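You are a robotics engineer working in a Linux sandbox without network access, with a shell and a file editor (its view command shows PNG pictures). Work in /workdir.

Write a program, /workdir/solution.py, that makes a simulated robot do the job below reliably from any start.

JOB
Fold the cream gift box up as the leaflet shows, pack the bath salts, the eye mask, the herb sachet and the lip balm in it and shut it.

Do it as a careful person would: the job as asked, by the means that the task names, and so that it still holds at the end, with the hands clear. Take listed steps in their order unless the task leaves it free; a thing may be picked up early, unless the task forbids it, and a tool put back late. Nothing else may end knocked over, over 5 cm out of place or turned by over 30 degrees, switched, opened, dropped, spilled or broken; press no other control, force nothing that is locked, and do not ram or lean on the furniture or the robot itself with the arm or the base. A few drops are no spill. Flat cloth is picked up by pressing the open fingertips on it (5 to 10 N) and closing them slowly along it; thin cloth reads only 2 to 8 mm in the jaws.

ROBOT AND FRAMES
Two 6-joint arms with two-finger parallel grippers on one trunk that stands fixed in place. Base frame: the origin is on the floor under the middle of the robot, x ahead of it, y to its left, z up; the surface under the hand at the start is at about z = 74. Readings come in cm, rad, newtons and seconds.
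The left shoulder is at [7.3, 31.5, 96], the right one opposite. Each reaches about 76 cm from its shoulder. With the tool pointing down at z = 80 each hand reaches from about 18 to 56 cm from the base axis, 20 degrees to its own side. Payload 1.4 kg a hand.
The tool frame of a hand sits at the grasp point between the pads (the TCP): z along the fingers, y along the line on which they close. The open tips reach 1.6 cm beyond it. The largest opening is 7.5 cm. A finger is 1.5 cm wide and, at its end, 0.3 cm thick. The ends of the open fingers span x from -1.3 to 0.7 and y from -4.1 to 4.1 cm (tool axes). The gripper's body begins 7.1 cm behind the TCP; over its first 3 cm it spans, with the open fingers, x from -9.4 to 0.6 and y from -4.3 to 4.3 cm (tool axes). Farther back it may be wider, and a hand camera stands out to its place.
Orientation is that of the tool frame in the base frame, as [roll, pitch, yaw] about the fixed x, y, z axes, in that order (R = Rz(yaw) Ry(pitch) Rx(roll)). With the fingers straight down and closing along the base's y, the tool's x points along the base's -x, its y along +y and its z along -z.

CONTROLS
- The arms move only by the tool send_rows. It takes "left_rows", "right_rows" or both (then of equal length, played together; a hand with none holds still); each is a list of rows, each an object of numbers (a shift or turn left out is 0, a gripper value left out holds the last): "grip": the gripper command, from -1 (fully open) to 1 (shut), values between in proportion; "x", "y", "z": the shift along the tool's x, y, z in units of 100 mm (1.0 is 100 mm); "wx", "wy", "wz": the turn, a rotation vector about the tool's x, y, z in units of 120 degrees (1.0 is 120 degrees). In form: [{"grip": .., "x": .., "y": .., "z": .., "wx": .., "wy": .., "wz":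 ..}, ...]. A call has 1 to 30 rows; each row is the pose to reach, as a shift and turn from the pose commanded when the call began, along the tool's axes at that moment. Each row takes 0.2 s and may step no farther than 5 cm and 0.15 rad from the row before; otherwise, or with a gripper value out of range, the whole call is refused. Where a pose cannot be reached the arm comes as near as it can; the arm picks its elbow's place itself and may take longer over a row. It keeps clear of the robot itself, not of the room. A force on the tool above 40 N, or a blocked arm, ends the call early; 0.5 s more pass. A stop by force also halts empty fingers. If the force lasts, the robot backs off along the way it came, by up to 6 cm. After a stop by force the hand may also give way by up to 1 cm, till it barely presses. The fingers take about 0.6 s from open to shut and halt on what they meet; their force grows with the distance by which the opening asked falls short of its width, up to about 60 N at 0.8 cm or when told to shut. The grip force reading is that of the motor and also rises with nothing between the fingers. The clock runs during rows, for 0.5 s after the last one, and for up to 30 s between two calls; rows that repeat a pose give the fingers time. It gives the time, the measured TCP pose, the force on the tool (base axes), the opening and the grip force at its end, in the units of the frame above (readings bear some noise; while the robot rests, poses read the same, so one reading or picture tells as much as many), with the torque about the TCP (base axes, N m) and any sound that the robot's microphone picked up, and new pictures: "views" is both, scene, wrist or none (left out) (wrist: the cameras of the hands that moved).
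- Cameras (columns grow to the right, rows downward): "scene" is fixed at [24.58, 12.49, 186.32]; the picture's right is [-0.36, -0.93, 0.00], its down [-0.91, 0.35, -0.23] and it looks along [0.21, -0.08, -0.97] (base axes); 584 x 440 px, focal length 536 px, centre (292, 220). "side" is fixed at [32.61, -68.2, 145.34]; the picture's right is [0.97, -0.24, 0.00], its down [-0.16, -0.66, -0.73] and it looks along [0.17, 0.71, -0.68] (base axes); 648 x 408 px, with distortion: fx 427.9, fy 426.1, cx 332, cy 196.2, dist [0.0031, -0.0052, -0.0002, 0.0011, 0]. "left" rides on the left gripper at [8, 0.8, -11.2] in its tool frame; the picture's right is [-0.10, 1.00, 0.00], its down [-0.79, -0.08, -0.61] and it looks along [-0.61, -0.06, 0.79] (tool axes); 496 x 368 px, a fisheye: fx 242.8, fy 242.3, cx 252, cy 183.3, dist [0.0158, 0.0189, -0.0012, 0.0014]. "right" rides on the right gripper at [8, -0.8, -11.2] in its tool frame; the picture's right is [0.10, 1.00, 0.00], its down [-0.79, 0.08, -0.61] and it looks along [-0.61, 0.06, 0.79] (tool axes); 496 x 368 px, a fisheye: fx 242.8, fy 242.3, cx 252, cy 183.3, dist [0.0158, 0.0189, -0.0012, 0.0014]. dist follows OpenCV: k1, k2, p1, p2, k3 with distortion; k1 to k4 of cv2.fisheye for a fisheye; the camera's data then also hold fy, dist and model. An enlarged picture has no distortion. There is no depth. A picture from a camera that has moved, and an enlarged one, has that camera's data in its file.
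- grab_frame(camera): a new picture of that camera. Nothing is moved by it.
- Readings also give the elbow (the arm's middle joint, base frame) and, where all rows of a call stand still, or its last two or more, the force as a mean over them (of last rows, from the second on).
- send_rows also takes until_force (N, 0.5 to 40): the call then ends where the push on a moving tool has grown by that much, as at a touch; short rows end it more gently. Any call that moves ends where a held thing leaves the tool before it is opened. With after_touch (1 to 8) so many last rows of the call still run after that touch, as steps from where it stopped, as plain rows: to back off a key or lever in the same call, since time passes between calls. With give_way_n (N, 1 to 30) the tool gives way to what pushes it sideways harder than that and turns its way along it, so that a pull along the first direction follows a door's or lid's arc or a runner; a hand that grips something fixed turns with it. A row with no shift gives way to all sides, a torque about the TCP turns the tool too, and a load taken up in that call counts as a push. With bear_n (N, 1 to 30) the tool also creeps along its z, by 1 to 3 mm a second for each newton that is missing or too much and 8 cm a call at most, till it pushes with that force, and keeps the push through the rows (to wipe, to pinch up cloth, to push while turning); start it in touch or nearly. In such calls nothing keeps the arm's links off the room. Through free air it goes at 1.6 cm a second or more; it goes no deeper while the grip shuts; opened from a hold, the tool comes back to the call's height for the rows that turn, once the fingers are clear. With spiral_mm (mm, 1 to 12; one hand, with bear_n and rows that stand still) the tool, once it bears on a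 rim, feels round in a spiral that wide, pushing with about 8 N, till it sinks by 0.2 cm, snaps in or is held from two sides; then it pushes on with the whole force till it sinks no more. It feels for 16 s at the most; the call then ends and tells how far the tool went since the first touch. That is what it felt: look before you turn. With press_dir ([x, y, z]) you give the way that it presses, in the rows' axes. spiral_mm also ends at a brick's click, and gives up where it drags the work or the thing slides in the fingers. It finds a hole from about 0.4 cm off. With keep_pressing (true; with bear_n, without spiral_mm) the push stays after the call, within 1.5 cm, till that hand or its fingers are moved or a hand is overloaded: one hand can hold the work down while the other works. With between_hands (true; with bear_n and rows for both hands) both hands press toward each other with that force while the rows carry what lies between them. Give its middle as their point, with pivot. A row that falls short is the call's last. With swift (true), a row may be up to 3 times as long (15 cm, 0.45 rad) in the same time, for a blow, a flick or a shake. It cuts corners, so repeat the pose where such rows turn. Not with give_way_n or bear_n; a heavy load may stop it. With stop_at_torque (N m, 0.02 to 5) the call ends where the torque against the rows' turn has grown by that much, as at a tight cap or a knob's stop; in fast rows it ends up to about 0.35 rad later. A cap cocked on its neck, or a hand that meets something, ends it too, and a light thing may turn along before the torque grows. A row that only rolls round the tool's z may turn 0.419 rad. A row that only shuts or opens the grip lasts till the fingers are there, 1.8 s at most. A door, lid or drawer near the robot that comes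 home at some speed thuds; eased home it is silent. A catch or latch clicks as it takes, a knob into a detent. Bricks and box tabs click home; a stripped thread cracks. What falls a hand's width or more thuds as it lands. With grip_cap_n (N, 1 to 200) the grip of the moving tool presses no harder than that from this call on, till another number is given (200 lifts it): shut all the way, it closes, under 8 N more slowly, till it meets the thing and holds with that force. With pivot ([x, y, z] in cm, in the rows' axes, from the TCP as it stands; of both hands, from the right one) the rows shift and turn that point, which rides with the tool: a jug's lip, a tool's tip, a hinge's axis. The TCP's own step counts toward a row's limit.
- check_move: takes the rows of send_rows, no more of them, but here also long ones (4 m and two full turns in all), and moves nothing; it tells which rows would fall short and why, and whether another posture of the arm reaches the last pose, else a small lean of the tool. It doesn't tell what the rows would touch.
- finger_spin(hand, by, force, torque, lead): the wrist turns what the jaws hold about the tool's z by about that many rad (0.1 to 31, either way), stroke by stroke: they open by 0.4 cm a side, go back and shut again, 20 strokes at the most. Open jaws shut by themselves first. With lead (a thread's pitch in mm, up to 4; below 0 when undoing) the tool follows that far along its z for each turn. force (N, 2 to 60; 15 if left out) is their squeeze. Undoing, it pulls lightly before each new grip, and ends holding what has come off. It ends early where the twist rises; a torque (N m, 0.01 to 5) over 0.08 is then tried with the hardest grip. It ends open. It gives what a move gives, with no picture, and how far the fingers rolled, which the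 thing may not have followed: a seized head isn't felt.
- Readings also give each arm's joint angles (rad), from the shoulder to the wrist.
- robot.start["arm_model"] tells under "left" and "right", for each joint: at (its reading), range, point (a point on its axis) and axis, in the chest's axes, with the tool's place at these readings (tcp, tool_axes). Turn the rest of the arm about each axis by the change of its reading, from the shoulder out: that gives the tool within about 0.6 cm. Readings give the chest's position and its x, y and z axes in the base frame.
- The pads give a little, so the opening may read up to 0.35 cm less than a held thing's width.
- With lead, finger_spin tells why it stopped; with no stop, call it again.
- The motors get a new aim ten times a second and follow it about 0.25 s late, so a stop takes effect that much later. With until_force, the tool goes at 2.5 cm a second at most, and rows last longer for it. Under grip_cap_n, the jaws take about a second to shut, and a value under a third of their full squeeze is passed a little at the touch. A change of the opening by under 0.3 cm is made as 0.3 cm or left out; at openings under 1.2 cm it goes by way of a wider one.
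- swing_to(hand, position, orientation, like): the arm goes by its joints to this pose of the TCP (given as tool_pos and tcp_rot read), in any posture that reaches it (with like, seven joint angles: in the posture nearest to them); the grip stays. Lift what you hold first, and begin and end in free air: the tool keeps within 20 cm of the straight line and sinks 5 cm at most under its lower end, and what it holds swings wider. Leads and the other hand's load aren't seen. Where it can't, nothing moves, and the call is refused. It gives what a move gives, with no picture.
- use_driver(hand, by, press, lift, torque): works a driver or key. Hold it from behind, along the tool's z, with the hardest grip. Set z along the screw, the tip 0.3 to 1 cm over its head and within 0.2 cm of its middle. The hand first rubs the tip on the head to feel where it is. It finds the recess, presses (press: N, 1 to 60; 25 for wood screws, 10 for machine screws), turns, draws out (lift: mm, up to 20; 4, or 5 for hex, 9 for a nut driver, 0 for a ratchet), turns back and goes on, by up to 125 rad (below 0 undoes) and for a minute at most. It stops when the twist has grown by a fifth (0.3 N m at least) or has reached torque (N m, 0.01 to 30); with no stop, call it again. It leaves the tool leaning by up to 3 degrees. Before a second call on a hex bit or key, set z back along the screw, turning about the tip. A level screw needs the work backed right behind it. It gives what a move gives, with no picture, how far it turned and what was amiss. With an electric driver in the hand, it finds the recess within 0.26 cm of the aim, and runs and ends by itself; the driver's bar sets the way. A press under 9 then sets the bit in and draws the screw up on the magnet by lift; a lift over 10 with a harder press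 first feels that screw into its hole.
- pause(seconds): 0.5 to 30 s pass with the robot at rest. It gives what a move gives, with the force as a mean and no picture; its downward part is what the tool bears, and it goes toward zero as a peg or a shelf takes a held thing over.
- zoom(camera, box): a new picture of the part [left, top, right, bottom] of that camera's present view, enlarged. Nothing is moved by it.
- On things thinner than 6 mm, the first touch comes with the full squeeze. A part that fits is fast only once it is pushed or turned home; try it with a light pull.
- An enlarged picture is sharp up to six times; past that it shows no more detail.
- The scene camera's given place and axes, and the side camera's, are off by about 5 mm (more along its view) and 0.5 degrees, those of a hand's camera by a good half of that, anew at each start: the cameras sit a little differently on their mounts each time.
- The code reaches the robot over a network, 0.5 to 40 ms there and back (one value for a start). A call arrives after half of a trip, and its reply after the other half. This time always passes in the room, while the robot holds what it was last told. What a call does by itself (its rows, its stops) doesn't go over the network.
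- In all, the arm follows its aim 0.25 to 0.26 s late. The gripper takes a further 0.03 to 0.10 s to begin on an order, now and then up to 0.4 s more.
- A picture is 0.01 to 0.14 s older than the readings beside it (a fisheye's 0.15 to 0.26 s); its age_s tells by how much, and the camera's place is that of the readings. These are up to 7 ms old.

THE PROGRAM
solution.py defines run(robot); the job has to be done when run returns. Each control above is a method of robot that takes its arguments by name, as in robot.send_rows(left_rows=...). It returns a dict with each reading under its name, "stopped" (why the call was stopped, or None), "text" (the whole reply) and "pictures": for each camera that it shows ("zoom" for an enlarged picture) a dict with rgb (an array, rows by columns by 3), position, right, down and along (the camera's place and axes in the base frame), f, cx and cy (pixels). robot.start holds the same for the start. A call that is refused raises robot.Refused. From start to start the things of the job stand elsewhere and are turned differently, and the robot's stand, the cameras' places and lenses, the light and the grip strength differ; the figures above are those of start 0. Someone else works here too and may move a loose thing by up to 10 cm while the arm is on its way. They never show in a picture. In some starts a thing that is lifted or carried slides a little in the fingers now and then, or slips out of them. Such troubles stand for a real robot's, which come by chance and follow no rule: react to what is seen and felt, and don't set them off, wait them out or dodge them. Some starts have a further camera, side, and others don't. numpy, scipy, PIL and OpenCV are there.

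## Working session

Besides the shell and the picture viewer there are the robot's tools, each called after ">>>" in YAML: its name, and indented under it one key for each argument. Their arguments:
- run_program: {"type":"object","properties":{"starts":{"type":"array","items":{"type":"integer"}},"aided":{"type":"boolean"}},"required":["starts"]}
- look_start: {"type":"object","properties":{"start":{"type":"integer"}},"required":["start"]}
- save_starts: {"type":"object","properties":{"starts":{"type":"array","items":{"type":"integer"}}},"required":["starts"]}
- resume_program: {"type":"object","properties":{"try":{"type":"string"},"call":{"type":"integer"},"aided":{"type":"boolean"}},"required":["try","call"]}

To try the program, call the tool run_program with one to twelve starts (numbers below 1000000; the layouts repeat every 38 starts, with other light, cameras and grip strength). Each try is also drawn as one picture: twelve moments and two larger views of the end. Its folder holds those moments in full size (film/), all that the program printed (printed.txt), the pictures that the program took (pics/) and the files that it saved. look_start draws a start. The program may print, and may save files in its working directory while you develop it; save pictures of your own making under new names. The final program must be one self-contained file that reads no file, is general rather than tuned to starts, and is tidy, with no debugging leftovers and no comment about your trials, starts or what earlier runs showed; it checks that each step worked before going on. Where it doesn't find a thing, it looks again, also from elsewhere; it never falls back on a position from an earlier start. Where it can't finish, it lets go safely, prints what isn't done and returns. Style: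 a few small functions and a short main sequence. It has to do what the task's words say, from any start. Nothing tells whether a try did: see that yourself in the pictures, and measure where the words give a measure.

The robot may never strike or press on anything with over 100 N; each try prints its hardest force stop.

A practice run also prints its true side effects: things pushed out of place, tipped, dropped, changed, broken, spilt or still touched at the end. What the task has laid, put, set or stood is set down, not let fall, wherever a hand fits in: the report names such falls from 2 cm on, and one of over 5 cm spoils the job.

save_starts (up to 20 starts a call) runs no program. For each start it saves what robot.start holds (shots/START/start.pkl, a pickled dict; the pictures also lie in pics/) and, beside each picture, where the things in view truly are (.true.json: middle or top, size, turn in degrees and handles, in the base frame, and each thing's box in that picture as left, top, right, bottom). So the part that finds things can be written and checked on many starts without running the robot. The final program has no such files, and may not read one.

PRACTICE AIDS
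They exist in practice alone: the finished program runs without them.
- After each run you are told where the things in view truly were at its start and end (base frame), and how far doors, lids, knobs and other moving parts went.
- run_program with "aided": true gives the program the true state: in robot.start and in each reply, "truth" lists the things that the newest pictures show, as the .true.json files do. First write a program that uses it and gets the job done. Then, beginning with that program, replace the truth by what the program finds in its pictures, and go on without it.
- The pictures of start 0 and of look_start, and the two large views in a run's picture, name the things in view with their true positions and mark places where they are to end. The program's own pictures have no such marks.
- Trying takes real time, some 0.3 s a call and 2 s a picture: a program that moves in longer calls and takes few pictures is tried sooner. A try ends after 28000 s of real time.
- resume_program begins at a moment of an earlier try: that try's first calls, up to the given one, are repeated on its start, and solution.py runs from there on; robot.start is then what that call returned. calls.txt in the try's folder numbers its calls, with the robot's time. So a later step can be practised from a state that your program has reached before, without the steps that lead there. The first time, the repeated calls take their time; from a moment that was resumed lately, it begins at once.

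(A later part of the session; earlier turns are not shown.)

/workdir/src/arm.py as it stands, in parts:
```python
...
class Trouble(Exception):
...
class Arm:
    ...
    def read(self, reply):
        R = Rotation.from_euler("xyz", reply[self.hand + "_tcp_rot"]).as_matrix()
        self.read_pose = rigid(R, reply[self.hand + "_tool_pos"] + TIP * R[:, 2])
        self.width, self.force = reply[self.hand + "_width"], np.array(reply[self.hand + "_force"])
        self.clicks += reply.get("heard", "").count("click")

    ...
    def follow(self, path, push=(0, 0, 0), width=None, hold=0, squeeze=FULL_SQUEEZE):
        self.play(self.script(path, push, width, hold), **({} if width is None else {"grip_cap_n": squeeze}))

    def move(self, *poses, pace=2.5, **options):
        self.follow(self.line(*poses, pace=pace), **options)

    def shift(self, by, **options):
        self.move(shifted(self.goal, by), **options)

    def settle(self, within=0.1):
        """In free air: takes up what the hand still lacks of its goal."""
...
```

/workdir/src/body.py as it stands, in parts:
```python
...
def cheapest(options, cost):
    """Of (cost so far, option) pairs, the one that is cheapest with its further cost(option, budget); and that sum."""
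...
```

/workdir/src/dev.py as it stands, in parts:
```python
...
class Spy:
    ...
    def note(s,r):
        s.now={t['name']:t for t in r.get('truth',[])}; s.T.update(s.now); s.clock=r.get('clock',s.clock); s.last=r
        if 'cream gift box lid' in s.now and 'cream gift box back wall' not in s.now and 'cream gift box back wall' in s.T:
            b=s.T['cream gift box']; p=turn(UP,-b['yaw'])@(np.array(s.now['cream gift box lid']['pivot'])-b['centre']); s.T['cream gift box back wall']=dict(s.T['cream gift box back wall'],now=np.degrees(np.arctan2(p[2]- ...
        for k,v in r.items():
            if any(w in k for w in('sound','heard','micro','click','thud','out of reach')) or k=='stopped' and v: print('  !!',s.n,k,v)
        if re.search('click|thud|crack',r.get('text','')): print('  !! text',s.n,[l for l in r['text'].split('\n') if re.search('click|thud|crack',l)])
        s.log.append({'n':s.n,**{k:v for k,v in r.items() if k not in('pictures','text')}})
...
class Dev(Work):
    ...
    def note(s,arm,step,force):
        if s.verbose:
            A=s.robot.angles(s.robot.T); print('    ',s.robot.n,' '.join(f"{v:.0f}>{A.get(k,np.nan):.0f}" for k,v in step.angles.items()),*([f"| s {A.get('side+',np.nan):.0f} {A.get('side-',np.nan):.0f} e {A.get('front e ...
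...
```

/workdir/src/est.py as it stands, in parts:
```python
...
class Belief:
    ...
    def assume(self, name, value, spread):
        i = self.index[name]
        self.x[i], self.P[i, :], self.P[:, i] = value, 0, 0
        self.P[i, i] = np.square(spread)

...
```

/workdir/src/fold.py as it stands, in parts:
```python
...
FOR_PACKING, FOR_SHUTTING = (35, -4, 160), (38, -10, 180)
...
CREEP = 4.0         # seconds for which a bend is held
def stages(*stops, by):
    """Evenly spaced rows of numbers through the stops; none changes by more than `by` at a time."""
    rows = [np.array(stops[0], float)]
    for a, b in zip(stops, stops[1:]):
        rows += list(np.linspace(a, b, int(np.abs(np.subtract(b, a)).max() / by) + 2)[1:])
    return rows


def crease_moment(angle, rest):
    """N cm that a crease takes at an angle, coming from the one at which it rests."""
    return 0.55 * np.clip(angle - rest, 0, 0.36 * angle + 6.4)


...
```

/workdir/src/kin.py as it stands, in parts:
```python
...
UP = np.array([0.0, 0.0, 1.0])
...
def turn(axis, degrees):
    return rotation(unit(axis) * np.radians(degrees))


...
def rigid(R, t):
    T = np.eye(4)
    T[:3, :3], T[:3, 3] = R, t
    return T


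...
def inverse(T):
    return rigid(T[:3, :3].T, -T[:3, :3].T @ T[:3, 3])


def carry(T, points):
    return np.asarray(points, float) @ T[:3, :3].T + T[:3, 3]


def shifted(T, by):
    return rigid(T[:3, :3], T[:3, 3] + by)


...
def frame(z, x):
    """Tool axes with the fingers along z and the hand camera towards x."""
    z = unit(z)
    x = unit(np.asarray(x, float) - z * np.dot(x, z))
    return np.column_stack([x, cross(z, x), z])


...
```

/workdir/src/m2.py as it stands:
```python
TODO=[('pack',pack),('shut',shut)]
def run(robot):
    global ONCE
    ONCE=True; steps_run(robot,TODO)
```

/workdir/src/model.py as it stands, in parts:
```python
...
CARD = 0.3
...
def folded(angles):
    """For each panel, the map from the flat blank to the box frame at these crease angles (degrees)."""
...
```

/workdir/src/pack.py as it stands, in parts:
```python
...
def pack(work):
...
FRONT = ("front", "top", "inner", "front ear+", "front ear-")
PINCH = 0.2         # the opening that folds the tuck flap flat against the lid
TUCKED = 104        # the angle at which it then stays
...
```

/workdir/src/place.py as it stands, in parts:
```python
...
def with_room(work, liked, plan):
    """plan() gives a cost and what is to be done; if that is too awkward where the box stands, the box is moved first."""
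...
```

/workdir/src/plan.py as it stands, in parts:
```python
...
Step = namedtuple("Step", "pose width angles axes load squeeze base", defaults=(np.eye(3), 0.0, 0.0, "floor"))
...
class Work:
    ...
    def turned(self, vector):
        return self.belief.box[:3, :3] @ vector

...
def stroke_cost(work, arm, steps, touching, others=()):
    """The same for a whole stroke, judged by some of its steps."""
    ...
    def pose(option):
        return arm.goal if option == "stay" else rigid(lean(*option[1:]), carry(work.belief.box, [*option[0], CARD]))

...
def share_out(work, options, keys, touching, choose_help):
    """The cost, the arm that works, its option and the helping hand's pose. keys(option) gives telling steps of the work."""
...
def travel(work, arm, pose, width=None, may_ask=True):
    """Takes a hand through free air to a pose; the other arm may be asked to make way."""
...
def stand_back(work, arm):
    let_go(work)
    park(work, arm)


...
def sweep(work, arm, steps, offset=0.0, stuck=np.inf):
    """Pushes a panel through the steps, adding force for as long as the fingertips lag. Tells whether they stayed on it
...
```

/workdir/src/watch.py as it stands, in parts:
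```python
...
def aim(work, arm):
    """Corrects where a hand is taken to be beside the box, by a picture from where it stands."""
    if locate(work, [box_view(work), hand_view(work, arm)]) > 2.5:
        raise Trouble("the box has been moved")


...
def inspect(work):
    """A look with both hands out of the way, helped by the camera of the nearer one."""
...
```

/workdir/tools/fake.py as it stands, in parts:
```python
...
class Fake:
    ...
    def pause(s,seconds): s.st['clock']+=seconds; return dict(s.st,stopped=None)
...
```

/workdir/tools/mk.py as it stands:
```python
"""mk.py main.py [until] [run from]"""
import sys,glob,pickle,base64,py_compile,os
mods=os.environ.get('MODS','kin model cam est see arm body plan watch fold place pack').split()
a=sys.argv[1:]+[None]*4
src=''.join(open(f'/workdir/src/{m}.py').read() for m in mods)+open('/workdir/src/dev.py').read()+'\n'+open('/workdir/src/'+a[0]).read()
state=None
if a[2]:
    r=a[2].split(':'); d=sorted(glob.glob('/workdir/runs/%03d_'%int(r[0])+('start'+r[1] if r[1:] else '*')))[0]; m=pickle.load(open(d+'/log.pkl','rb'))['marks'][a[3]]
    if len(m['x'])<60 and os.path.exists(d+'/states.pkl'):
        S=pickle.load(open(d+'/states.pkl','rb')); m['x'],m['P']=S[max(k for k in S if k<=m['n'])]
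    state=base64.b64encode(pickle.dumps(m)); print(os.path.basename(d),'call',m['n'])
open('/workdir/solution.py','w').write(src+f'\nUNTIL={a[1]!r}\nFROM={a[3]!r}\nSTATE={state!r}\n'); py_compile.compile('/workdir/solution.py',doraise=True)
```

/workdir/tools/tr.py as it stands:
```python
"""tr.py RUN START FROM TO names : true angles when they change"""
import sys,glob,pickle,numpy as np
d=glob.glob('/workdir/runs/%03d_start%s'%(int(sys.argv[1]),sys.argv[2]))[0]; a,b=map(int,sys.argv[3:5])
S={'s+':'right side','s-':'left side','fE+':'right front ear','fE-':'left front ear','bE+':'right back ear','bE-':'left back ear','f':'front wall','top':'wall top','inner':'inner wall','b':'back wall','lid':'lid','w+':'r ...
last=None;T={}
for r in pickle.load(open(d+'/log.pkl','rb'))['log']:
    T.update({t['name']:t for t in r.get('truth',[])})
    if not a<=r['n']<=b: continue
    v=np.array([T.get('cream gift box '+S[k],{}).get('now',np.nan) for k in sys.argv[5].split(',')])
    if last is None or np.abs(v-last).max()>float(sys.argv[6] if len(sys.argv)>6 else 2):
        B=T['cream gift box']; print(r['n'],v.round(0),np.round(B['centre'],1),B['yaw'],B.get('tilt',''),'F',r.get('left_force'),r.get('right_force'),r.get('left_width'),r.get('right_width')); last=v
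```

```bash
cd /workdir && export OMP_NUM_THREADS=1 OPENBLAS_NUM_THREADS=1 && cp src/pack.py old/pack_pinch_c13.py && python3 - <<'E'
s=open('/workdir/src/pack.py').read()
s=s[:s.index('PINCH = 0.2')]+'''AJAR = (89, 66, 6.5, -25, 2.1)      # the lid is held so while the other hand comes to the tuck flap


def lid_step(option, back, lid, reach, roll, load, flap=105):
    """Shut fingers push on the lid's outer face, so far from its end."""
    spot, camera, pitch = option
    angles = {"back": back, "lid": lid, "flap": flap}
    panel, R = folded(angles)["lid"], turn([1, 0, 0], roll) @ turn([0, 1, 0], pitch) @ frame(-UP, [camera, 0, 0])
    return Step(rigid(R, carry(panel, [spot, 27.6 - reach, -0.05])), 0.0, angles, panel[:3, :3], load)


def lowering_steps(now, option):
    """The push is close to the hinge at first: the wings clear the ears only once the back wall is upright."""
    stops = [(now["back"], now["lid"], 12.3, min(now["back"] + now["lid"] - 117, -25), 0)]
    stops += [(back, max(lid, now["lid"]), *more) for back, lid, *more in ((58, 44, 12.2, -32, 4), (91, 50, 12, -25, 5.5), (92, 58, 11, -25, 4.5))
              if back > now["back"] + 10 or back > 90]
    steps = [lid_step(option, *row, now["flap"]) for row in stages(*stops, AJAR, by=4)]
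    return [steps[0]._replace(pose=shifted(steps[0].pose, steps[0].axes @ [0, 2, -2])), *steps]


def tuck_step(stop, lid, flap, load=0.0):
    """The hand that backed the box pushes on the tuck flap's outer face."""
    angles = {"back": AJAR[0], "lid": lid, "flap": flap}
    panel = folded(angles)["flap"]
    return Step(rigid(stop[:3, :3], carry(panel, [stop[0, 3], 30.3, -0.05])), 0.0, angles, panel[:3, :3], load)


def choose_stop(work, arm, steps, others):
    """Shut fingers before the front wall, leaning away from it; the box would slide off otherwise."""
    options = [((pitch / 30) ** 2 + abs(spot - steps[0].pose[0, 3]) / 3 + abs(roll - 50) / 20,
                rigid(turn([1, 0, 0], roll) @ turn([0, 1, 0], pitch) @ frame(-UP, [camera, 0, 0]), [spot, -8.1, 3.3]))
               for spot, camera, roll, pitch in product((0, -2, 2), (1, -1), (42, 50), (0, -15, 15, -30, 30))]
    return cheapest(options, lambda stop, _: stroke_cost(work, arm, [Step(stop, 0.0, {}), tuck_step(stop, 66, 45), tuck_step(stop, 75, 110, 9)],
                                                         ("flap", "lid", *FRONT), others)[0])


def set_ajar(work):
    """One hand backs the box while the other lowers the lid. Returns that other arm, its option and the first one's pose."""
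    def keys(option):
        steps = lowering_steps(work.belief.angles, option)
        return [lid_step(option, 90, 90, 5, -25, 12), *steps[::-4], *steps[:2]]

    options = [((pitch / 25) ** 2 + abs(spot) / 5, (spot, camera, pitch)) for spot, camera, pitch in product((0, -2, 2), (1, -1), (0, 12, -12, 24, -24))]
    arm, option, stop = with_room(work, FOR_SHUTTING, lambda: share_out(work, options, keys, ("back", "lid"), choose_stop))
    stand_back(work, arm)
    travel(work, arm.partner, work.belief.box @ shifted(stop, [0, -1.8, 0]), 0)
    aim(work, arm.partner)
    arm.partner.move(work.belief.box @ stop, pace=0.4)
    travel(work, arm, work.belief.box @ lowering_steps(work.belief.angles, option)[0].pose, 0)
    aim(work, arm)
    work.expected = {"back": 50, "lid": 42}
    if not sweep(work, arm, lowering_steps(work.belief.angles, option), stuck=2.0):
        raise Trouble("the lid catches on the walls")
    return arm, option, stop


def lid_angle(work, arm):
    """As told by the fingertips that lie on the lid."""
    _, y, z = carry(inverse(work.belief.box), arm.pose[:3, 3]) - carry(folded({"back": AJAR[0]})["back"], [0, 12.81, CARD / 2])
    return np.degrees(np.arctan2(z - 0.2, y)) % 360 - AJAR[0]


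def tuck_in(work, arm, option, stop):
    """The second hand bends the tuck flap in and leads it down behind the front wall."""
    helper, rest, deep = arm.partner, work.belief.angles["flap"], 110 + 15 * work.caution
    helper.move(*[work.belief.box @ shifted(stop, [0, -2.8, up]) for up in (0.5, 7)], pace=1.2)
    work.belief.assume("back", AJAR[0], 1.0)
    work.belief.assume("lid", lid_angle(work, arm), 1.5)
    aim(work, helper)
    lid = lid_angle(work, arm)
    helper.move(work.belief.box @ tuck_step(stop, lid, rest - 25).pose, pace=1.0)
    helper.settle(0.15)
    sweep(work, helper, [tuck_step(stop, lid, flap, crease_moment(flap, rest) / 3) for flap in np.linspace(rest, 92, 4)])
    for lid, flap, lower in ((70, 100, 72), (73, deep, 76), (77, deep - 3, 80)):
        sweep(work, arm, [lid_step(option, AJAR[0], lid, *AJAR[2:4], 4)._replace(squeeze=-3)])
        sweep(work, helper, [tuck_step(stop, angle, flap, crease_moment(flap, rest) / 3) for angle in (lid, lower)])
    helper.move(work.belief.box @ shifted(stop, [0, 0, 2.6]), pace=0.4)
    if not sweep(work, arm, [lid_step(option, AJAR[0], lid, *AJAR[2:4], 5) for lid in (82, 86)], stuck=1.0):
        raise Trouble("the tuck flap catches on the front wall")
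    helper.shift(work.turned([0, -2, 1]), pace=1.0)


def shut(work):
    arm, option, stop = set_ajar(work)
    tuck_in(work, arm, option, stop)
    sweep(work, arm, [lid_step(option, 90, lid, *AJAR[2:4], 8)._replace(squeeze=-2) for lid in (88, 92)])
    work.robot.pause(seconds=3 * CREEP)
    work.note(arm, lid_step(option, *AJAR), arm.force)
    arm.follow([arm.q] * 4)
    arm.shift(8 * UP, pace=0.7)
    work.expected = {"back": 88, "lid": 92}
    work.belief.assume("flap", 85, 0.2)
    inspect(work)
    if work.belief.angles["back"] + work.belief.angles["lid"] < 172:
        raise Trouble("the lid doesn't stay shut")
'''
open('/workdir/src/pack.py','w').write(s)
E
python3 tools/mk.py m2.py shut 84:49 pack
```

```text
084_start49 call 653
```

>>> resume_program:
  try: "084_start49"
  call: 653
  aided: true

```text
start 49: the program ran to its end; ended at 1247 s after 76 calls; force stops 0; side effects: none; picture: runs/090_start49/film.png
truly, at the start (base frame, cm): cream gift box middle [33.0, -10.9, 74.1], turned 165.0 degrees; bath salts middle [34.1, 39.1, 76.2], turned -174.0 degrees; cream gift box inside top [33.0, -11.1, 74.3], turned 165.0 degrees; eye mask middle [34.0, 31.5, 76.1], turned -179.0 degrees; herb sachet middle [34.8, 16.3, 76.1], turned 180.0 degrees; lip balm middle [34.8, 23.9, 76.2], turned -173.0 degrees; cream gift box right front ear middle [25.1, 2.1, 74.1], turned to -0.0 degrees (shut 90.0, open 0.0); cream gift box front wall middle [35.8, -0.9, 74.1], turned to -0.0 degrees (shut 90.0, open 0.0); cream gift box wall top middle [36.5, 1.8, 74.1], turned to -0.0 degrees (shut 90.0, open 0.0); cream gift box inner wall middle [37.2, 4.4, 74.1], turned to 0.0 degrees (shut 90.0, open 0.0); cream gift box right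 side middle [22.3, -8.0, 74.1], turned to -0.0 degrees (shut 90.0, open 0.0); gift board middle [34.6, 27.7, 74.6], turned -177.0 degrees; cream gift box left front ear middle [46.5, -3.7, 74.1], turned to -0.0 degrees (shut 90.0, open 0.0); cream gift box right back ear middle [19.6, -18.0, 74.1], turned to 0.0 degrees (shut 90.0, open 0.0); cream gift box left side middle [43.8, -13.9, 74.1], turned to 0.0 degrees (shut 90.0, open 0.0); cream gift box back wall middle [30.3, -21.0, 74.1], turned to -0.0 degrees (shut 90.0, open 0.0)
truly, at the end (base frame, cm): cream gift box middle [37.1, -10.2, 74.1], turned 179.0 degrees; bath salts middle [33.2, -13.4, 75.3], turned 179.0 degrees; cream gift box inside top [37.1, -10.3, 74.3], turned 179.0 degrees; eye mask middle [33.2, -7.3, 75.2], turned 179.0 degrees; herb sachet middle [40.1, -13.7, 75.2], turned 179.0 degrees; lip balm middle [41.0, -7.5, 75.3], turned 179.0 degrees; cream gift box lid flap middle [36.8, -25.1, 93.2], turned to 34.2 degrees (shut 90.0, open 0.0); cream gift box right lid wing middle [28.6, -22.0, 85.0], turned to 88.1 degrees (shut 90.0, open 0.0); cream gift box lid middle [36.9, -23.9, 84.2], turned to 39.1 degrees (shut 90.0, open 0.0); gift board middle [34.6, 27.7, 74.6], turned -177.0 degrees; cream gift box left lid wing middle [45.1, -22.3, 85.0], turned to 88.5 degrees (shut 90.0, open 0.0); cream gift box right back ear middle [31.0, -17.8, 76.6], turned to 86.8 degrees (shut 90.0, open 0.0); cream gift box back wall middle [36.9, -20.1, 75.6], turned to 36.1 degrees (shut 90.0, open 0.0); cream gift box left back ear middle [42.9, -18.1, 76.6], turned to 84.4 degrees (shut 90.0, open 0.0); cream gift box right side middle [28.4, -10.0, 76.6], turned to 89.1 degrees (shut 90.0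, open 0.0); cream gift box left side middle [45.8, -10.3, 76.6], turned to 89.1 degrees (shut 90.0, open 0.0)
truly, parts that move: cream gift box right front ear turns from 90 (shut) to 0 (open) degrees: -0 at the start, -0 to 89.6 on the way, 89.6 at the end; cream gift box front wall turns from 90 (shut) to 0 (open) degrees: -0 at the start, -0 to 90.6 on the way, 89.5 at the end; cream gift box wall top turns from 90 (shut) to 0 (open) degrees: -0 at the start, -0 to 80.7 on the way, 80.7 at the end; cream gift box inner wall turns from 90 (shut) to 0 (open) degrees: 0 at the start, 0 to 98.4 on the way, 98.4 at the end; cream gift box right side turns from 90 (shut) to 0 (open) degrees: -0 at the start, -0 to 89.1 on the way, 89.1 at the end; cream gift box left front ear turns from 90 (shut) to 0 (open) degrees: -0 at the start, -0 to -0 on the way, -0 at the end; cream gift box right back ear turns from 90 (shut) to 0 (open) degrees: 0 at the start, 0 to 90.1 on the way, 86.8 at the end; cream gift box left side turns from 90 (shut) to 0 (open) degrees: 0 at the start, 0 to 89.1 on the way, 89.1 at the end
TROUBLE the lid doesn't stay shut
== trouble 729 t=1247
```

```bash
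cd /workdir && sed -n '1p;22,$p' runs/090_start49/notes.txt | cut -c1-130 | head -n 34; python3 tools/tr.py 90 49 680 720 lid,flap 4 | cut -c1-100
```

```text
  plan 0.5 at [ 37.22 -10.03 179.73] right (0, 1, 12) pin [ 0.  -8.1] [-0.   -0.77  0.64] [1. 0. 0.] 0.4s
     679 80>80 48>53 78>78 [0.42 6.92 7.17] lack [-0.42  0.32  0.07] F [ 0.  -1.2  5.4]
     680 84>83 49>53 78>78 [0.4  6.59 7.13] lack [-0.4   0.16  0.06] F [-0.  -1.3  5.5]
     681 87>88 49>53 78>78 [0.36 5.96 6.97] lack [-0.36  0.31  0.12] F [-0.  -1.1  5.7]
     682 91>90 50>60 78>78 [0.4  5.43 6.54] lack [-0.4   0.36  0.42] F [-0.  -1.1  5.9]
     683 91>90 53>61 78>78 [0.4  5.38 6.52] lack [-0.4   0.01  0.53] F [-0.  -0.9  5.5]
     684 92>90 55>65 78>78 [0.41 5.29 6.34] lack [-0.41 -0.31  0.75] F [-0.   0.1  5.1]
     685 92>90 58>67 78>78 [0.38 4.87 6.43] lack [-0.38 -0.31  0.69] F [-0.   1.8  4.6]
     686 91>90 61>62 78>78 [0.4 2.6 8. ] lack [-0.4   0.66 -0.27] F [-0.   2.9  3.7]
     687 90>90 63>62 78>78 [0.37 2.15 8.21] lack [-0.37 -0.21  0.06] F [-0.   0.4  2.9]
     688 89>90 66>64 78>78 [0.36 0.73 8.66] lack [-0.36 -0.17  0.08] F [-0.   0.8  2.2]
  locate 691 [0.93, 0.97] moved 0.4 left [0.07 0.22 0.05] off -0.0 -0.2 0.1 bE+=86(90) bE-=81(90)
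     696 89>90 65>64 78>78 [ 0.26 -7.22  9.34] lack [-0.26  0.09  0.2 ] F [0. 0. 0.]
     697 89>90 65>64 82>79 [ 0.14 -6.75  9.47] lack [-0.14 -0.21 -0.07] F [-0.  -0.5  0.9]
     698 89>90 65>64 87>84 [ 0.13 -6.6   9.3 ] lack [-0.13 -0.18 -0.03] F [0.  0.  1.8]
     699 89>89 65>66 92>88 [ 0.12 -6.34  9.15] lack [-0.12 -0.24 -0.01] F [-0.   0.3  2.6]
     700 89>90 70>71 105>83 [ 0.48 -0.31  8.01] lack [-0.48  0.64  0.2 ] F [-0.  3.  4.]
     701 89>86 70>78 100>82 [ 0.15 -5.82  8.15] lack [-0.15 -0.7  -0.42] F [0.  0.  4.1]
     702 89>86 72>78 100>83 [ 0.41 -6.24  7.02] lack [-0.41 -0.37  0.2 ] F [-0.   1.4  4.1]
     703 89>86 73>78 105>83 [ 0.49 -0.38  7.92] lack [-0.49  0.55 -0.12] F [-0.  3.  4.]
     704 89>86 73>78 110>83 [-0.03 -5.79  7.67] lack [ 0.03 -0.38 -0.76] F [ 0.  -0.   5.9]
     705 89>86 76>78 110>83 [ 0.16 -6.19  6.88] lack [-0.16 -0.06 -0.71] F [-0.   1.9  5.8]
     706 89>86 77>78 105>83 [ 0.49 -0.36  7.92] lack [-0.49  0.36 -0.67] F [0. 3. 4.]
     707 89>86 77>78 107>83 [ 0.21 -6.2   6.89] lack [-0.21 -0.22 -0.97] F [ 0.  -0.   5.4]
     708 89>86 77>78 107>83 [ 0.35 -6.51  6.07] lack [-0.35  0.1  -0.15] F [0.  2.4 5.4]
     709 89>88 80>75 107>87 [ 0.4  -6.77  5.28] lack [-0.4   0.33 -0.12] F [0.  2.2 5.5]
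     711 89>90 82>83 105>54 [ 0.38 -0.58  6.38] lack [-0.38  0.42  0.17] F [ 0. -0.  5.]
     712 89>90 86>86 105>40 [ 0.37 -0.66  6.03] lack [-0.37  0.41 -0.06] F [ 0.  -1.   5.1]
     714 90>90 88>87 105>22 [ 0.42 -0.77  5.78] lack [-0.42  0.4  -0.24] F [0. 2. 8.]
     715 90>90 92>88 105>11 [ 0.42 -0.73  5.69] lack [-0.42  0.35 -0.73] F [0.  2.  8.6]
     716 89>90 66>88 105>10 [ 0.42 -0.73  5.69] lack [-0.42  0.35 -0.73] F [-3.9 -3.3 16.5]
  locate 724 [0.87] moved 0.6 off 0.0 -0.1 -0.1 b=91(36) flap=85(34) lid=92(39)
  locate 724 [0.99] moved 0.1 off 0.0 -0.2 -0.1 flap=85(34)
  locate 727 [0.85, 0.85] moved 0.1 right [0.04 0.24 0.22] off -0.0 -0.1 -0.1 b=93(36) flap=85(34) lid=83(39)
680 [53. 78.] [37.2 -9.6 74.1] 179.0 0 F [-2.4, 2.1, 1.2] [-1.8, -1.4, 0.8] 0.0 0.0
682 [60. 78.] [37.2 -9.6 74.1] 179.0 0 F [-3.8, 2.6, 2.7] [-3.7, -2.9, 3.3] 0.0 0.0
684 [65. 78.] [37.2 -9.6 74.1] 179.0 0 F [-3.1, 1.7, 2.1] [-2.8, -4.6, 2.8] 0.0 0.0
698 [64. 84.] [37.2 -9.6 74.1] 179.0 0 F [-3.1, 3.1, 3.6] [-1.2, -2.3, -0.5] 0.0 0.0
699 [66. 88.] [37.2 -9.6 74.1] 179.0 0 F [-1.3, 3.4, 1.4] [-1.1, -2.6, -0.5] 0.0 0.0
700 [71. 83.] [37.2 -9.5 74.1] 179.0 0 F [-4.9, 4.1, 2.9] [0.3, -2.5, 2.4] 0.0 0.0
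701 [78. 82.] [ 37.1 -10.   74.1] 179.0 0 F [-1.0, 2.3, 2.9] [0.3, -1.5, 2.6] 0.0 0.0
709 [75. 87.] [ 37.1 -10.2  74.1] 179.0 0 F [0.3, 6.1, 3.7] [0.8, -3.3, 8.5] 0.0 0.0
710 [77. 76.] [ 37.1 -10.2  74.1] 179.0 0 F [3.4, -1.1, -2.4] [1.9, -1.8, 4.3] 0.0 0.0
711 [83. 54.] [ 37.1 -10.2  74.1] 179.0 0 F [2.6, -2.6, -2.9] [2.0, 1.0, 5.8] 0.0 0.0
712 [86. 40.] [ 37.1 -10.2  74.1] 179.0 0 F [2.8, -2.4, -2.2] [-1.3, -0.1, 10.3] 0.0 0.0
714 [87. 22.] [ 37.1 -10.2  74.1] 179.0 0 F [2.8, -1.8, -2.3] [1.2, -2.6, 10.8] 0.0 0.0
715 [88. 11.] [ 37.1 -10.2  74.1] 179.0 0 F [2.8, -1.5, -2.2] [-3.9, -3.3, 16.5] 0.0 0.0
717 [87. 26.] [ 37.1 -10.2  74.1] 179.0 0 F [3.1, -1.5, -1.8] [3.3, 0.2, -0.9] 0.0 0.0
718 [60. 32.] [ 37.1 -10.2  74.1] 179.0 0 F [3.9, -1.9, -2.6] [-0.4, -1.3, -3.7] 0.0 0.0
```

```bash
cd /workdir && wc -l src/*.py && cat src/pack.py
```

```text
   166 src/arm.py
    67 src/body.py
    36 src/cam.py
   107 src/dev.py
    13 src/e40.py
    18 src/e41.py
    20 src/e42.py
    17 src/e43.py
    25 src/e44.py
    23 src/e45.py
     9 src/e50.py
     4 src/e60.py
     1 src/edges.py
   247 src/est.py
   411 src/fold.py
   159 src/kin.py
     2 src/m1.py
     4 src/m2.py
    58 src/model.py
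   262 src/pack.py
   119 src/place.py
   269 src/plan.py
   163 src/see.py
   153 src/watch.py
  2353 total


# ---------------------------------------------------------------- packing

BERTHS = list(product((-3.7, 3.7), (-2.7, 3.6)))
INSIDE = np.array([[-8.5, -7.05], [8.5, 7.4]])
GIFT_GRIP = 8.0
CARRY_HEIGHT = TABLE + 9.0
GRASPS = [((pitch / 35) ** 2 + (roll / 8) ** 2, (camera, pitch, roll))
          for camera, pitch, roll in product((1, -1), (0, 15, 30, 42, -15), (0, 9, -9))]


def grasp(camera, pitch, roll):
    """The hand's pose in a gift's own frame, with the jaws across its width."""
    R = turn(UP, 90 - 90 * camera) @ turn([1, 0, 0], roll) @ turn([0, 1, 0], pitch) @ frame(-UP, [1, 0, 0])
    return rigid(R, R @ [0.5, 0, 0.5])


def berth_pose(name, berth, way, pitch, roll):
    """A gift in the box; it may be set down on one edge first."""
    R = turn(UP, way) @ turn([1, 0, 0], roll) @ turn([0, 1, 0], pitch)
    return rigid(R, [*berth, CARD + np.abs(R[2]) @ GIFTS[name].size / 2])


def reach_cost(work, arm, pose, width):
    """For fingers that go down among the gifts."""
    if joint_margin(arm.hand, pose) < 0.06:
        return np.inf
    return awkward(work, arm.hand, joints_for(arm.hand, shifted(pose, 3.5 * UP)), width, work.panels({}))[0]


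def plan_packing(work, name, berth):
    """The cost, the arm, its grasp and the gift's pose in the box."""
    width, options = GIFTS[name].size[1], []
    for arm, (cost, option) in product(work.arms, GRASPS):
        cost += reach_cost(work, arm, placed(work.gifts[name]) @ grasp(*option), OPEN)
        options += [(cost + (pitch / 10) ** 2 + (roll / 15) ** 2, (arm, grasp(*option), berth_pose(name, berth, way, pitch, roll)))
                    for way, pitch, roll in product((0, 180), (0, -10, 10), (0, -12, 12)) if cost < UNFIT]

    def cost(option, budget):
        pose = option[2] @ option[1]
        return stroke_cost(work, option[0], [Step(pose, width + 1, {}), Step(shifted(pose, 7 * UP), width + 1, {})], ("floor",))[0]

    best, lowest = cheapest(options, cost)
    return (lowest, *(best or (None,) * 3))


def next_gift(work, names):
    """The plan for the first of these gifts; the berths are shared out so that the others get in, too."""
    free = [berth for berth in BERTHS if berth not in work.packed.values()]
    plans = {pair: plan_packing(work, *pair) for pair in product(names, free)}
    berths = min(permutations(free), key=lambda berths: sum(min(plans[pair][0], 20 + 10 * (pair[0] == names[0])) for pair in zip(names, berths)))
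    return (*plans[names[0], berths[0]], names[0], berths[0])


def grasp_cost(work, place):
    return min(cost + reach_cost(work, arm, placed(place) @ grasp(*option), OPEN) for arm, (cost, option) in product(work.arms, GRASPS))


def draw_nearer(work, name):
    """Takes a far gift by its ends and brings it along the board to where a hand can grip its sides."""
    def cost(option, budget):
        return max(reach_cost(work, option[0], placed(place) @ option[1], OPEN) for place in (here, there))

    here = work.gifts[name]
    there = min((np.array([*carry(work.board, [0, y, 0])[:2], *here[2:]]) for y in range(-11, 12, 2)),
                key=lambda place: grasp_cost(work, place) + abs(np.linalg.norm(place - here) - 6) / 8)
    best, lowest = cheapest([((pitch / 35) ** 2 + (roll / 8) ** 2 + abs(y), (arm, rigid(turn(UP, 90), [0, y, 0.1]) @ grasp(camera, pitch, roll)))
                             for arm, camera, pitch, roll, y in product(work.arms, (1, -1), (15, 30, 42, 51, -20, -33), (0, 7, -7), (0, 1, -1))], cost)
    if lowest > UNFIT:
        raise Trouble(f"the {name} is out of reach")
    arm, held = best
    if pick(work, arm, name, held, GIFTS[name].size[0]):
        lower(arm, placed(there) @ held, 3.5)
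        work.gifts[name] = there


def pick(work, arm, name, held, width):
    """Comes over a gift, following it if it has been moved, and takes it up. Tells whether it is in the hand."""
    park(work, arm.partner)
    for _ in range(3):
        if reach_cost(work, arm, placed(work.gifts[name]) @ held, OPEN) > UNFIT:
            return False
        travel(work, arm, shifted(placed(work.gifts[name]) @ held, 3.5 * UP), min(width + 2.6, OPEN))
        if see_gift(work, hand_view(work, arm), name) < 1.5:
            break
    else:
        return False
    pose = placed(work.gifts[name]) @ held
    arm.move(shifted(pose, 2.5 * UP), pace=1.0)
    arm.settle(0.12)
    arm.move(pose, pace=0.6)
    arm.settle(0.25)
    arm.grip(0, hold=4, squeeze=GIFT_GRIP)
    gripped = abs(arm.width - width) < 0.6
    if not gripped:
        arm.grip(OPEN)
    arm.shift(3.5 * UP, pace=1.2)
    return gripped and abs(arm.width - width) < 0.6


def lower(arm, pose, height):
    """Comes down from that height, sets a gift down, lets go of it and rises again."""
    arm.move(shifted(pose, height * UP), shifted(pose, 3 * UP), pace=1.0)
    arm.settle(0.15)
    arm.move(shifted(pose, 0.8 * UP), pace=0.5)
    arm.settle(0.15)
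    arm.move(pose, pace=0.4, push=-1.5 * UP, hold=1)
    arm.press(0 * UP)
    arm.grip(min(arm.width + 1.6, OPEN), hold=1)
    arm.shift(height * UP, pace=1.2)


def put_in(work, arm, name, held, target):
    """Carries a gift into the box, following the box if it has been moved."""
    arm.move(arm.goal @ rigid(np.eye(3), (CARRY_HEIGHT - arm.goal[2, 3]) / arm.goal[2, 2] * UP), pace=1.5)
    for _ in range(3):
        travel(work, arm, at_height(work.belief.box @ target @ held, CARRY_HEIGHT))
        view = hand_view(work, arm)
        if arm.width < GIFTS[name].size[1] - 0.7:
            return
        if locate(work, [box_view(work), view]) < 2:
            return lower(arm, work.belief.box @ target @ find_in_hand(view, name, held), 7.5)
    raise Trouble("the box doesn't stay in its place")


def pack_gift(work, arm, held, target, name):
    """If the gift can't be taken to the box, it is put back."""
    if pick(work, arm, name, held, GIFTS[name].size[1]):
        try:
            put_in(work, arm, name, held, target)
        except Trouble:
            travel(work, arm, shifted(placed(work.gifts[name]) @ held, 5 * UP))
            lower(arm, placed(work.gifts[name]) @ held, 5.0)
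        view = hand_view(work, arm)
        locate(work, [box_view(work), view])
        see_gift(work, view, name)
        if room_beside(work, name) < -0.5:
            seek_gifts(work, [name])


def room_beside(work, name):
    """The least gap between a gift and the box's walls; negative if it isn't within them."""
    corners = carry(inverse(work.belief.box) @ placed(work.gifts[name]), CORNERS * GIFTS[name].size)[:, :2]
    return min((corners - INSIDE[0]).min(), (INSIDE[1] - corners).min())


def pack(work):
    let_go(work)
    for attempt in range(14):
        left = [name for name in GIFTS if name not in work.packed]
        near = [name for name in left if grasp_cost(work, work.gifts[name]) < 2.5]
        if not left:
            return
        if not near:
            draw_nearer(work, min(left, key=lambda name: work.gifts[name][0]))
            continue
        arm, held, target, name, berth = with_room(work, FOR_PACKING, lambda: next_gift(work, near))
        pack_gift(work, arm, held, target, name)
        if room_beside(work, name) > -0.5:
            work.packed[name] = berth
    raise Trouble("the gifts don't get into the box")


# ---------------------------------------------------------------- shutting

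FRONT = ("front", "top", "inner", "front ear+", "front ear-")
AJAR = (89, 66, 6.5, -25, 2.1)      # the lid is held so while the other hand comes to the tuck flap


def lid_step(option, back, lid, reach, roll, load, flap=105):
    """Shut fingers push on the lid's outer face, so far from its end."""
    spot, camera, pitch = option
    angles = {"back": back, "lid": lid, "flap": flap}
    panel, R = folded(angles)["lid"], turn([1, 0, 0], roll) @ turn([0, 1, 0], pitch) @ frame(-UP, [camera, 0, 0])
    return Step(rigid(R, carry(panel, [spot, 27.6 - reach, -0.05])), 0.0, angles, panel[:3, :3], load)


def lowering_steps(now, option):
    """The push is close to the hinge at first: the wings clear the ears only once the back wall is upright."""
    stops = [(now["back"], now["lid"], 12.3, min(now["back"] + now["lid"] - 117, -25), 0)]
    stops += [(back, max(lid, now["lid"]), *more) for back, lid, *more in ((58, 44, 12.2, -32, 4), (91, 50, 12, -25, 5.5), (92, 58, 11, -25, 4.5))
              if back > now["back"] + 10 or back > 90]
    steps = [lid_step(option, *row, now["flap"]) for row in stages(*stops, AJAR, by=4)]
    return [steps[0]._replace(pose=shifted(steps[0].pose, steps[0].axes @ [0, 2, -2])), *steps]


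def tuck_step(stop, lid, flap, load=0.0):
    """The hand that backed the box pushes on the tuck flap's outer face."""
    angles = {"back": AJAR[0], "lid": lid, "flap": flap}
    panel = folded(angles)["flap"]
    return Step(rigid(stop[:3, :3], carry(panel, [stop[0, 3], 30.3, -0.05])), 0.0, angles, panel[:3, :3], load)


def choose_stop(work, arm, steps, others):
    """Shut fingers before the front wall, leaning away from it; the box would slide off otherwise."""
    options = [((pitch / 30) ** 2 + abs(spot - steps[0].pose[0, 3]) / 3 + abs(roll - 50) / 20,
                rigid(turn([1, 0, 0], roll) @ turn([0, 1, 0], pitch) @ frame(-UP, [camera, 0, 0]), [spot, -8.1, 3.3]))
               for spot, camera, roll, pitch in product((0, -2, 2), (1, -1), (42, 50), (0, -15, 15, -30, 30))]
    return cheapest(options, lambda stop, _: stroke_cost(work, arm, [Step(stop, 0.0, {}), tuck_step(stop, 66, 45), tuck_step(stop, 75, 110, 9)],
                                                         ("flap", "lid", *FRONT), others)[0])


def set_ajar(work):
    """One hand backs the box while the other lowers the lid. Returns that other arm, its option and the first one's pose."""
    def keys(option):
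        steps = lowering_steps(work.belief.angles, option)
        return [lid_step(option, 90, 90, 5, -25, 12), *steps[::-4], *steps[:2]]

    options = [((pitch / 25) ** 2 + abs(spot) / 5, (spot, camera, pitch)) for spot, camera, pitch in product((0, -2, 2), (1, -1), (0, 12, -12, 24, -24))]
    arm, option, stop = with_room(work, FOR_SHUTTING, lambda: share_out(work, options, keys, ("back", "lid"), choose_stop))
    stand_back(work, arm)
    travel(work, arm.partner, work.belief.box @ shifted(stop, [0, -1.8, 0]), 0)
    aim(work, arm.partner)
    arm.partner.move(work.belief.box @ stop, pace=0.4)
    travel(work, arm, work.belief.box @ lowering_steps(work.belief.angles, option)[0].pose, 0)
    aim(work, arm)
    work.expected = {"back": 50, "lid": 42}
    if not sweep(work, arm, lowering_steps(work.belief.angles, option), stuck=2.0):
        raise Trouble("the lid catches on the walls")
    return arm, option, stop


def lid_angle(work, arm):
    """As told by the fingertips that lie on the lid."""
    _, y, z = carry(inverse(work.belief.box), arm.pose[:3, 3]) - carry(folded({"back": AJAR[0]})["back"], [0, 12.81, CARD / 2])
    return np.degrees(np.arctan2(z - 0.2, y)) % 360 - AJAR[0]


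def tuck_in(work, arm, option, stop):
    """The second hand bends the tuck flap in and leads it down behind the front wall."""
    helper, rest, deep = arm.partner, work.belief.angles["flap"], 110 + 15 * work.caution
    helper.move(*[work.belief.box @ shifted(stop, [0, -2.8, up]) for up in (0.5, 7)], pace=1.2)
    work.belief.assume("back", AJAR[0], 1.0)
    work.belief.assume("lid", lid_angle(work, arm), 1.5)
    aim(work, helper)
    lid = lid_angle(work, arm)
    helper.move(work.belief.box @ tuck_step(stop, lid, rest - 25).pose, pace=1.0)
    helper.settle(0.15)
    sweep(work, helper, [tuck_step(stop, lid, flap, crease_moment(flap, rest) / 3) for flap in np.linspace(rest, 92, 4)])
    for lid, flap, lower in ((70, 100, 72), (73, deep, 76), (77, deep - 3, 80)):
        sweep(work, arm, [lid_step(option, AJAR[0], lid, *AJAR[2:4], 4)._replace(squeeze=-3)])
        sweep(work, helper, [tuck_step(stop, angle, flap, crease_moment(flap, rest) / 3) for angle in (lid, lower)])
    helper.move(work.belief.box @ shifted(stop, [0, 0, 2.6]), pace=0.4)
    if not sweep(work, arm, [lid_step(option, AJAR[0], lid, *AJAR[2:4], 5) for lid in (82, 86)], stuck=1.0):
        raise Trouble("the tuck flap catches on the front wall")
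    helper.shift(work.turned([0, -2, 1]), pace=1.0)


def shut(work):
    arm, option, stop = set_ajar(work)
    tuck_in(work, arm, option, stop)
    sweep(work, arm, [lid_step(option, 90, lid, *AJAR[2:4], 8)._replace(squeeze=-2) for lid in (88, 92)])
    work.robot.pause(seconds=3 * CREEP)
    work.note(arm, lid_step(option, *AJAR), arm.force)
    arm.follow([arm.q] * 4)
    arm.shift(8 * UP, pace=0.7)
    work.expected = {"back": 88, "lid": 92}
    work.belief.assume("flap", 85, 0.2)
    inspect(work)
    if work.belief.angles["back"] + work.belief.angles["lid"] < 172:
        raise Trouble("the lid doesn't stay shut")
```

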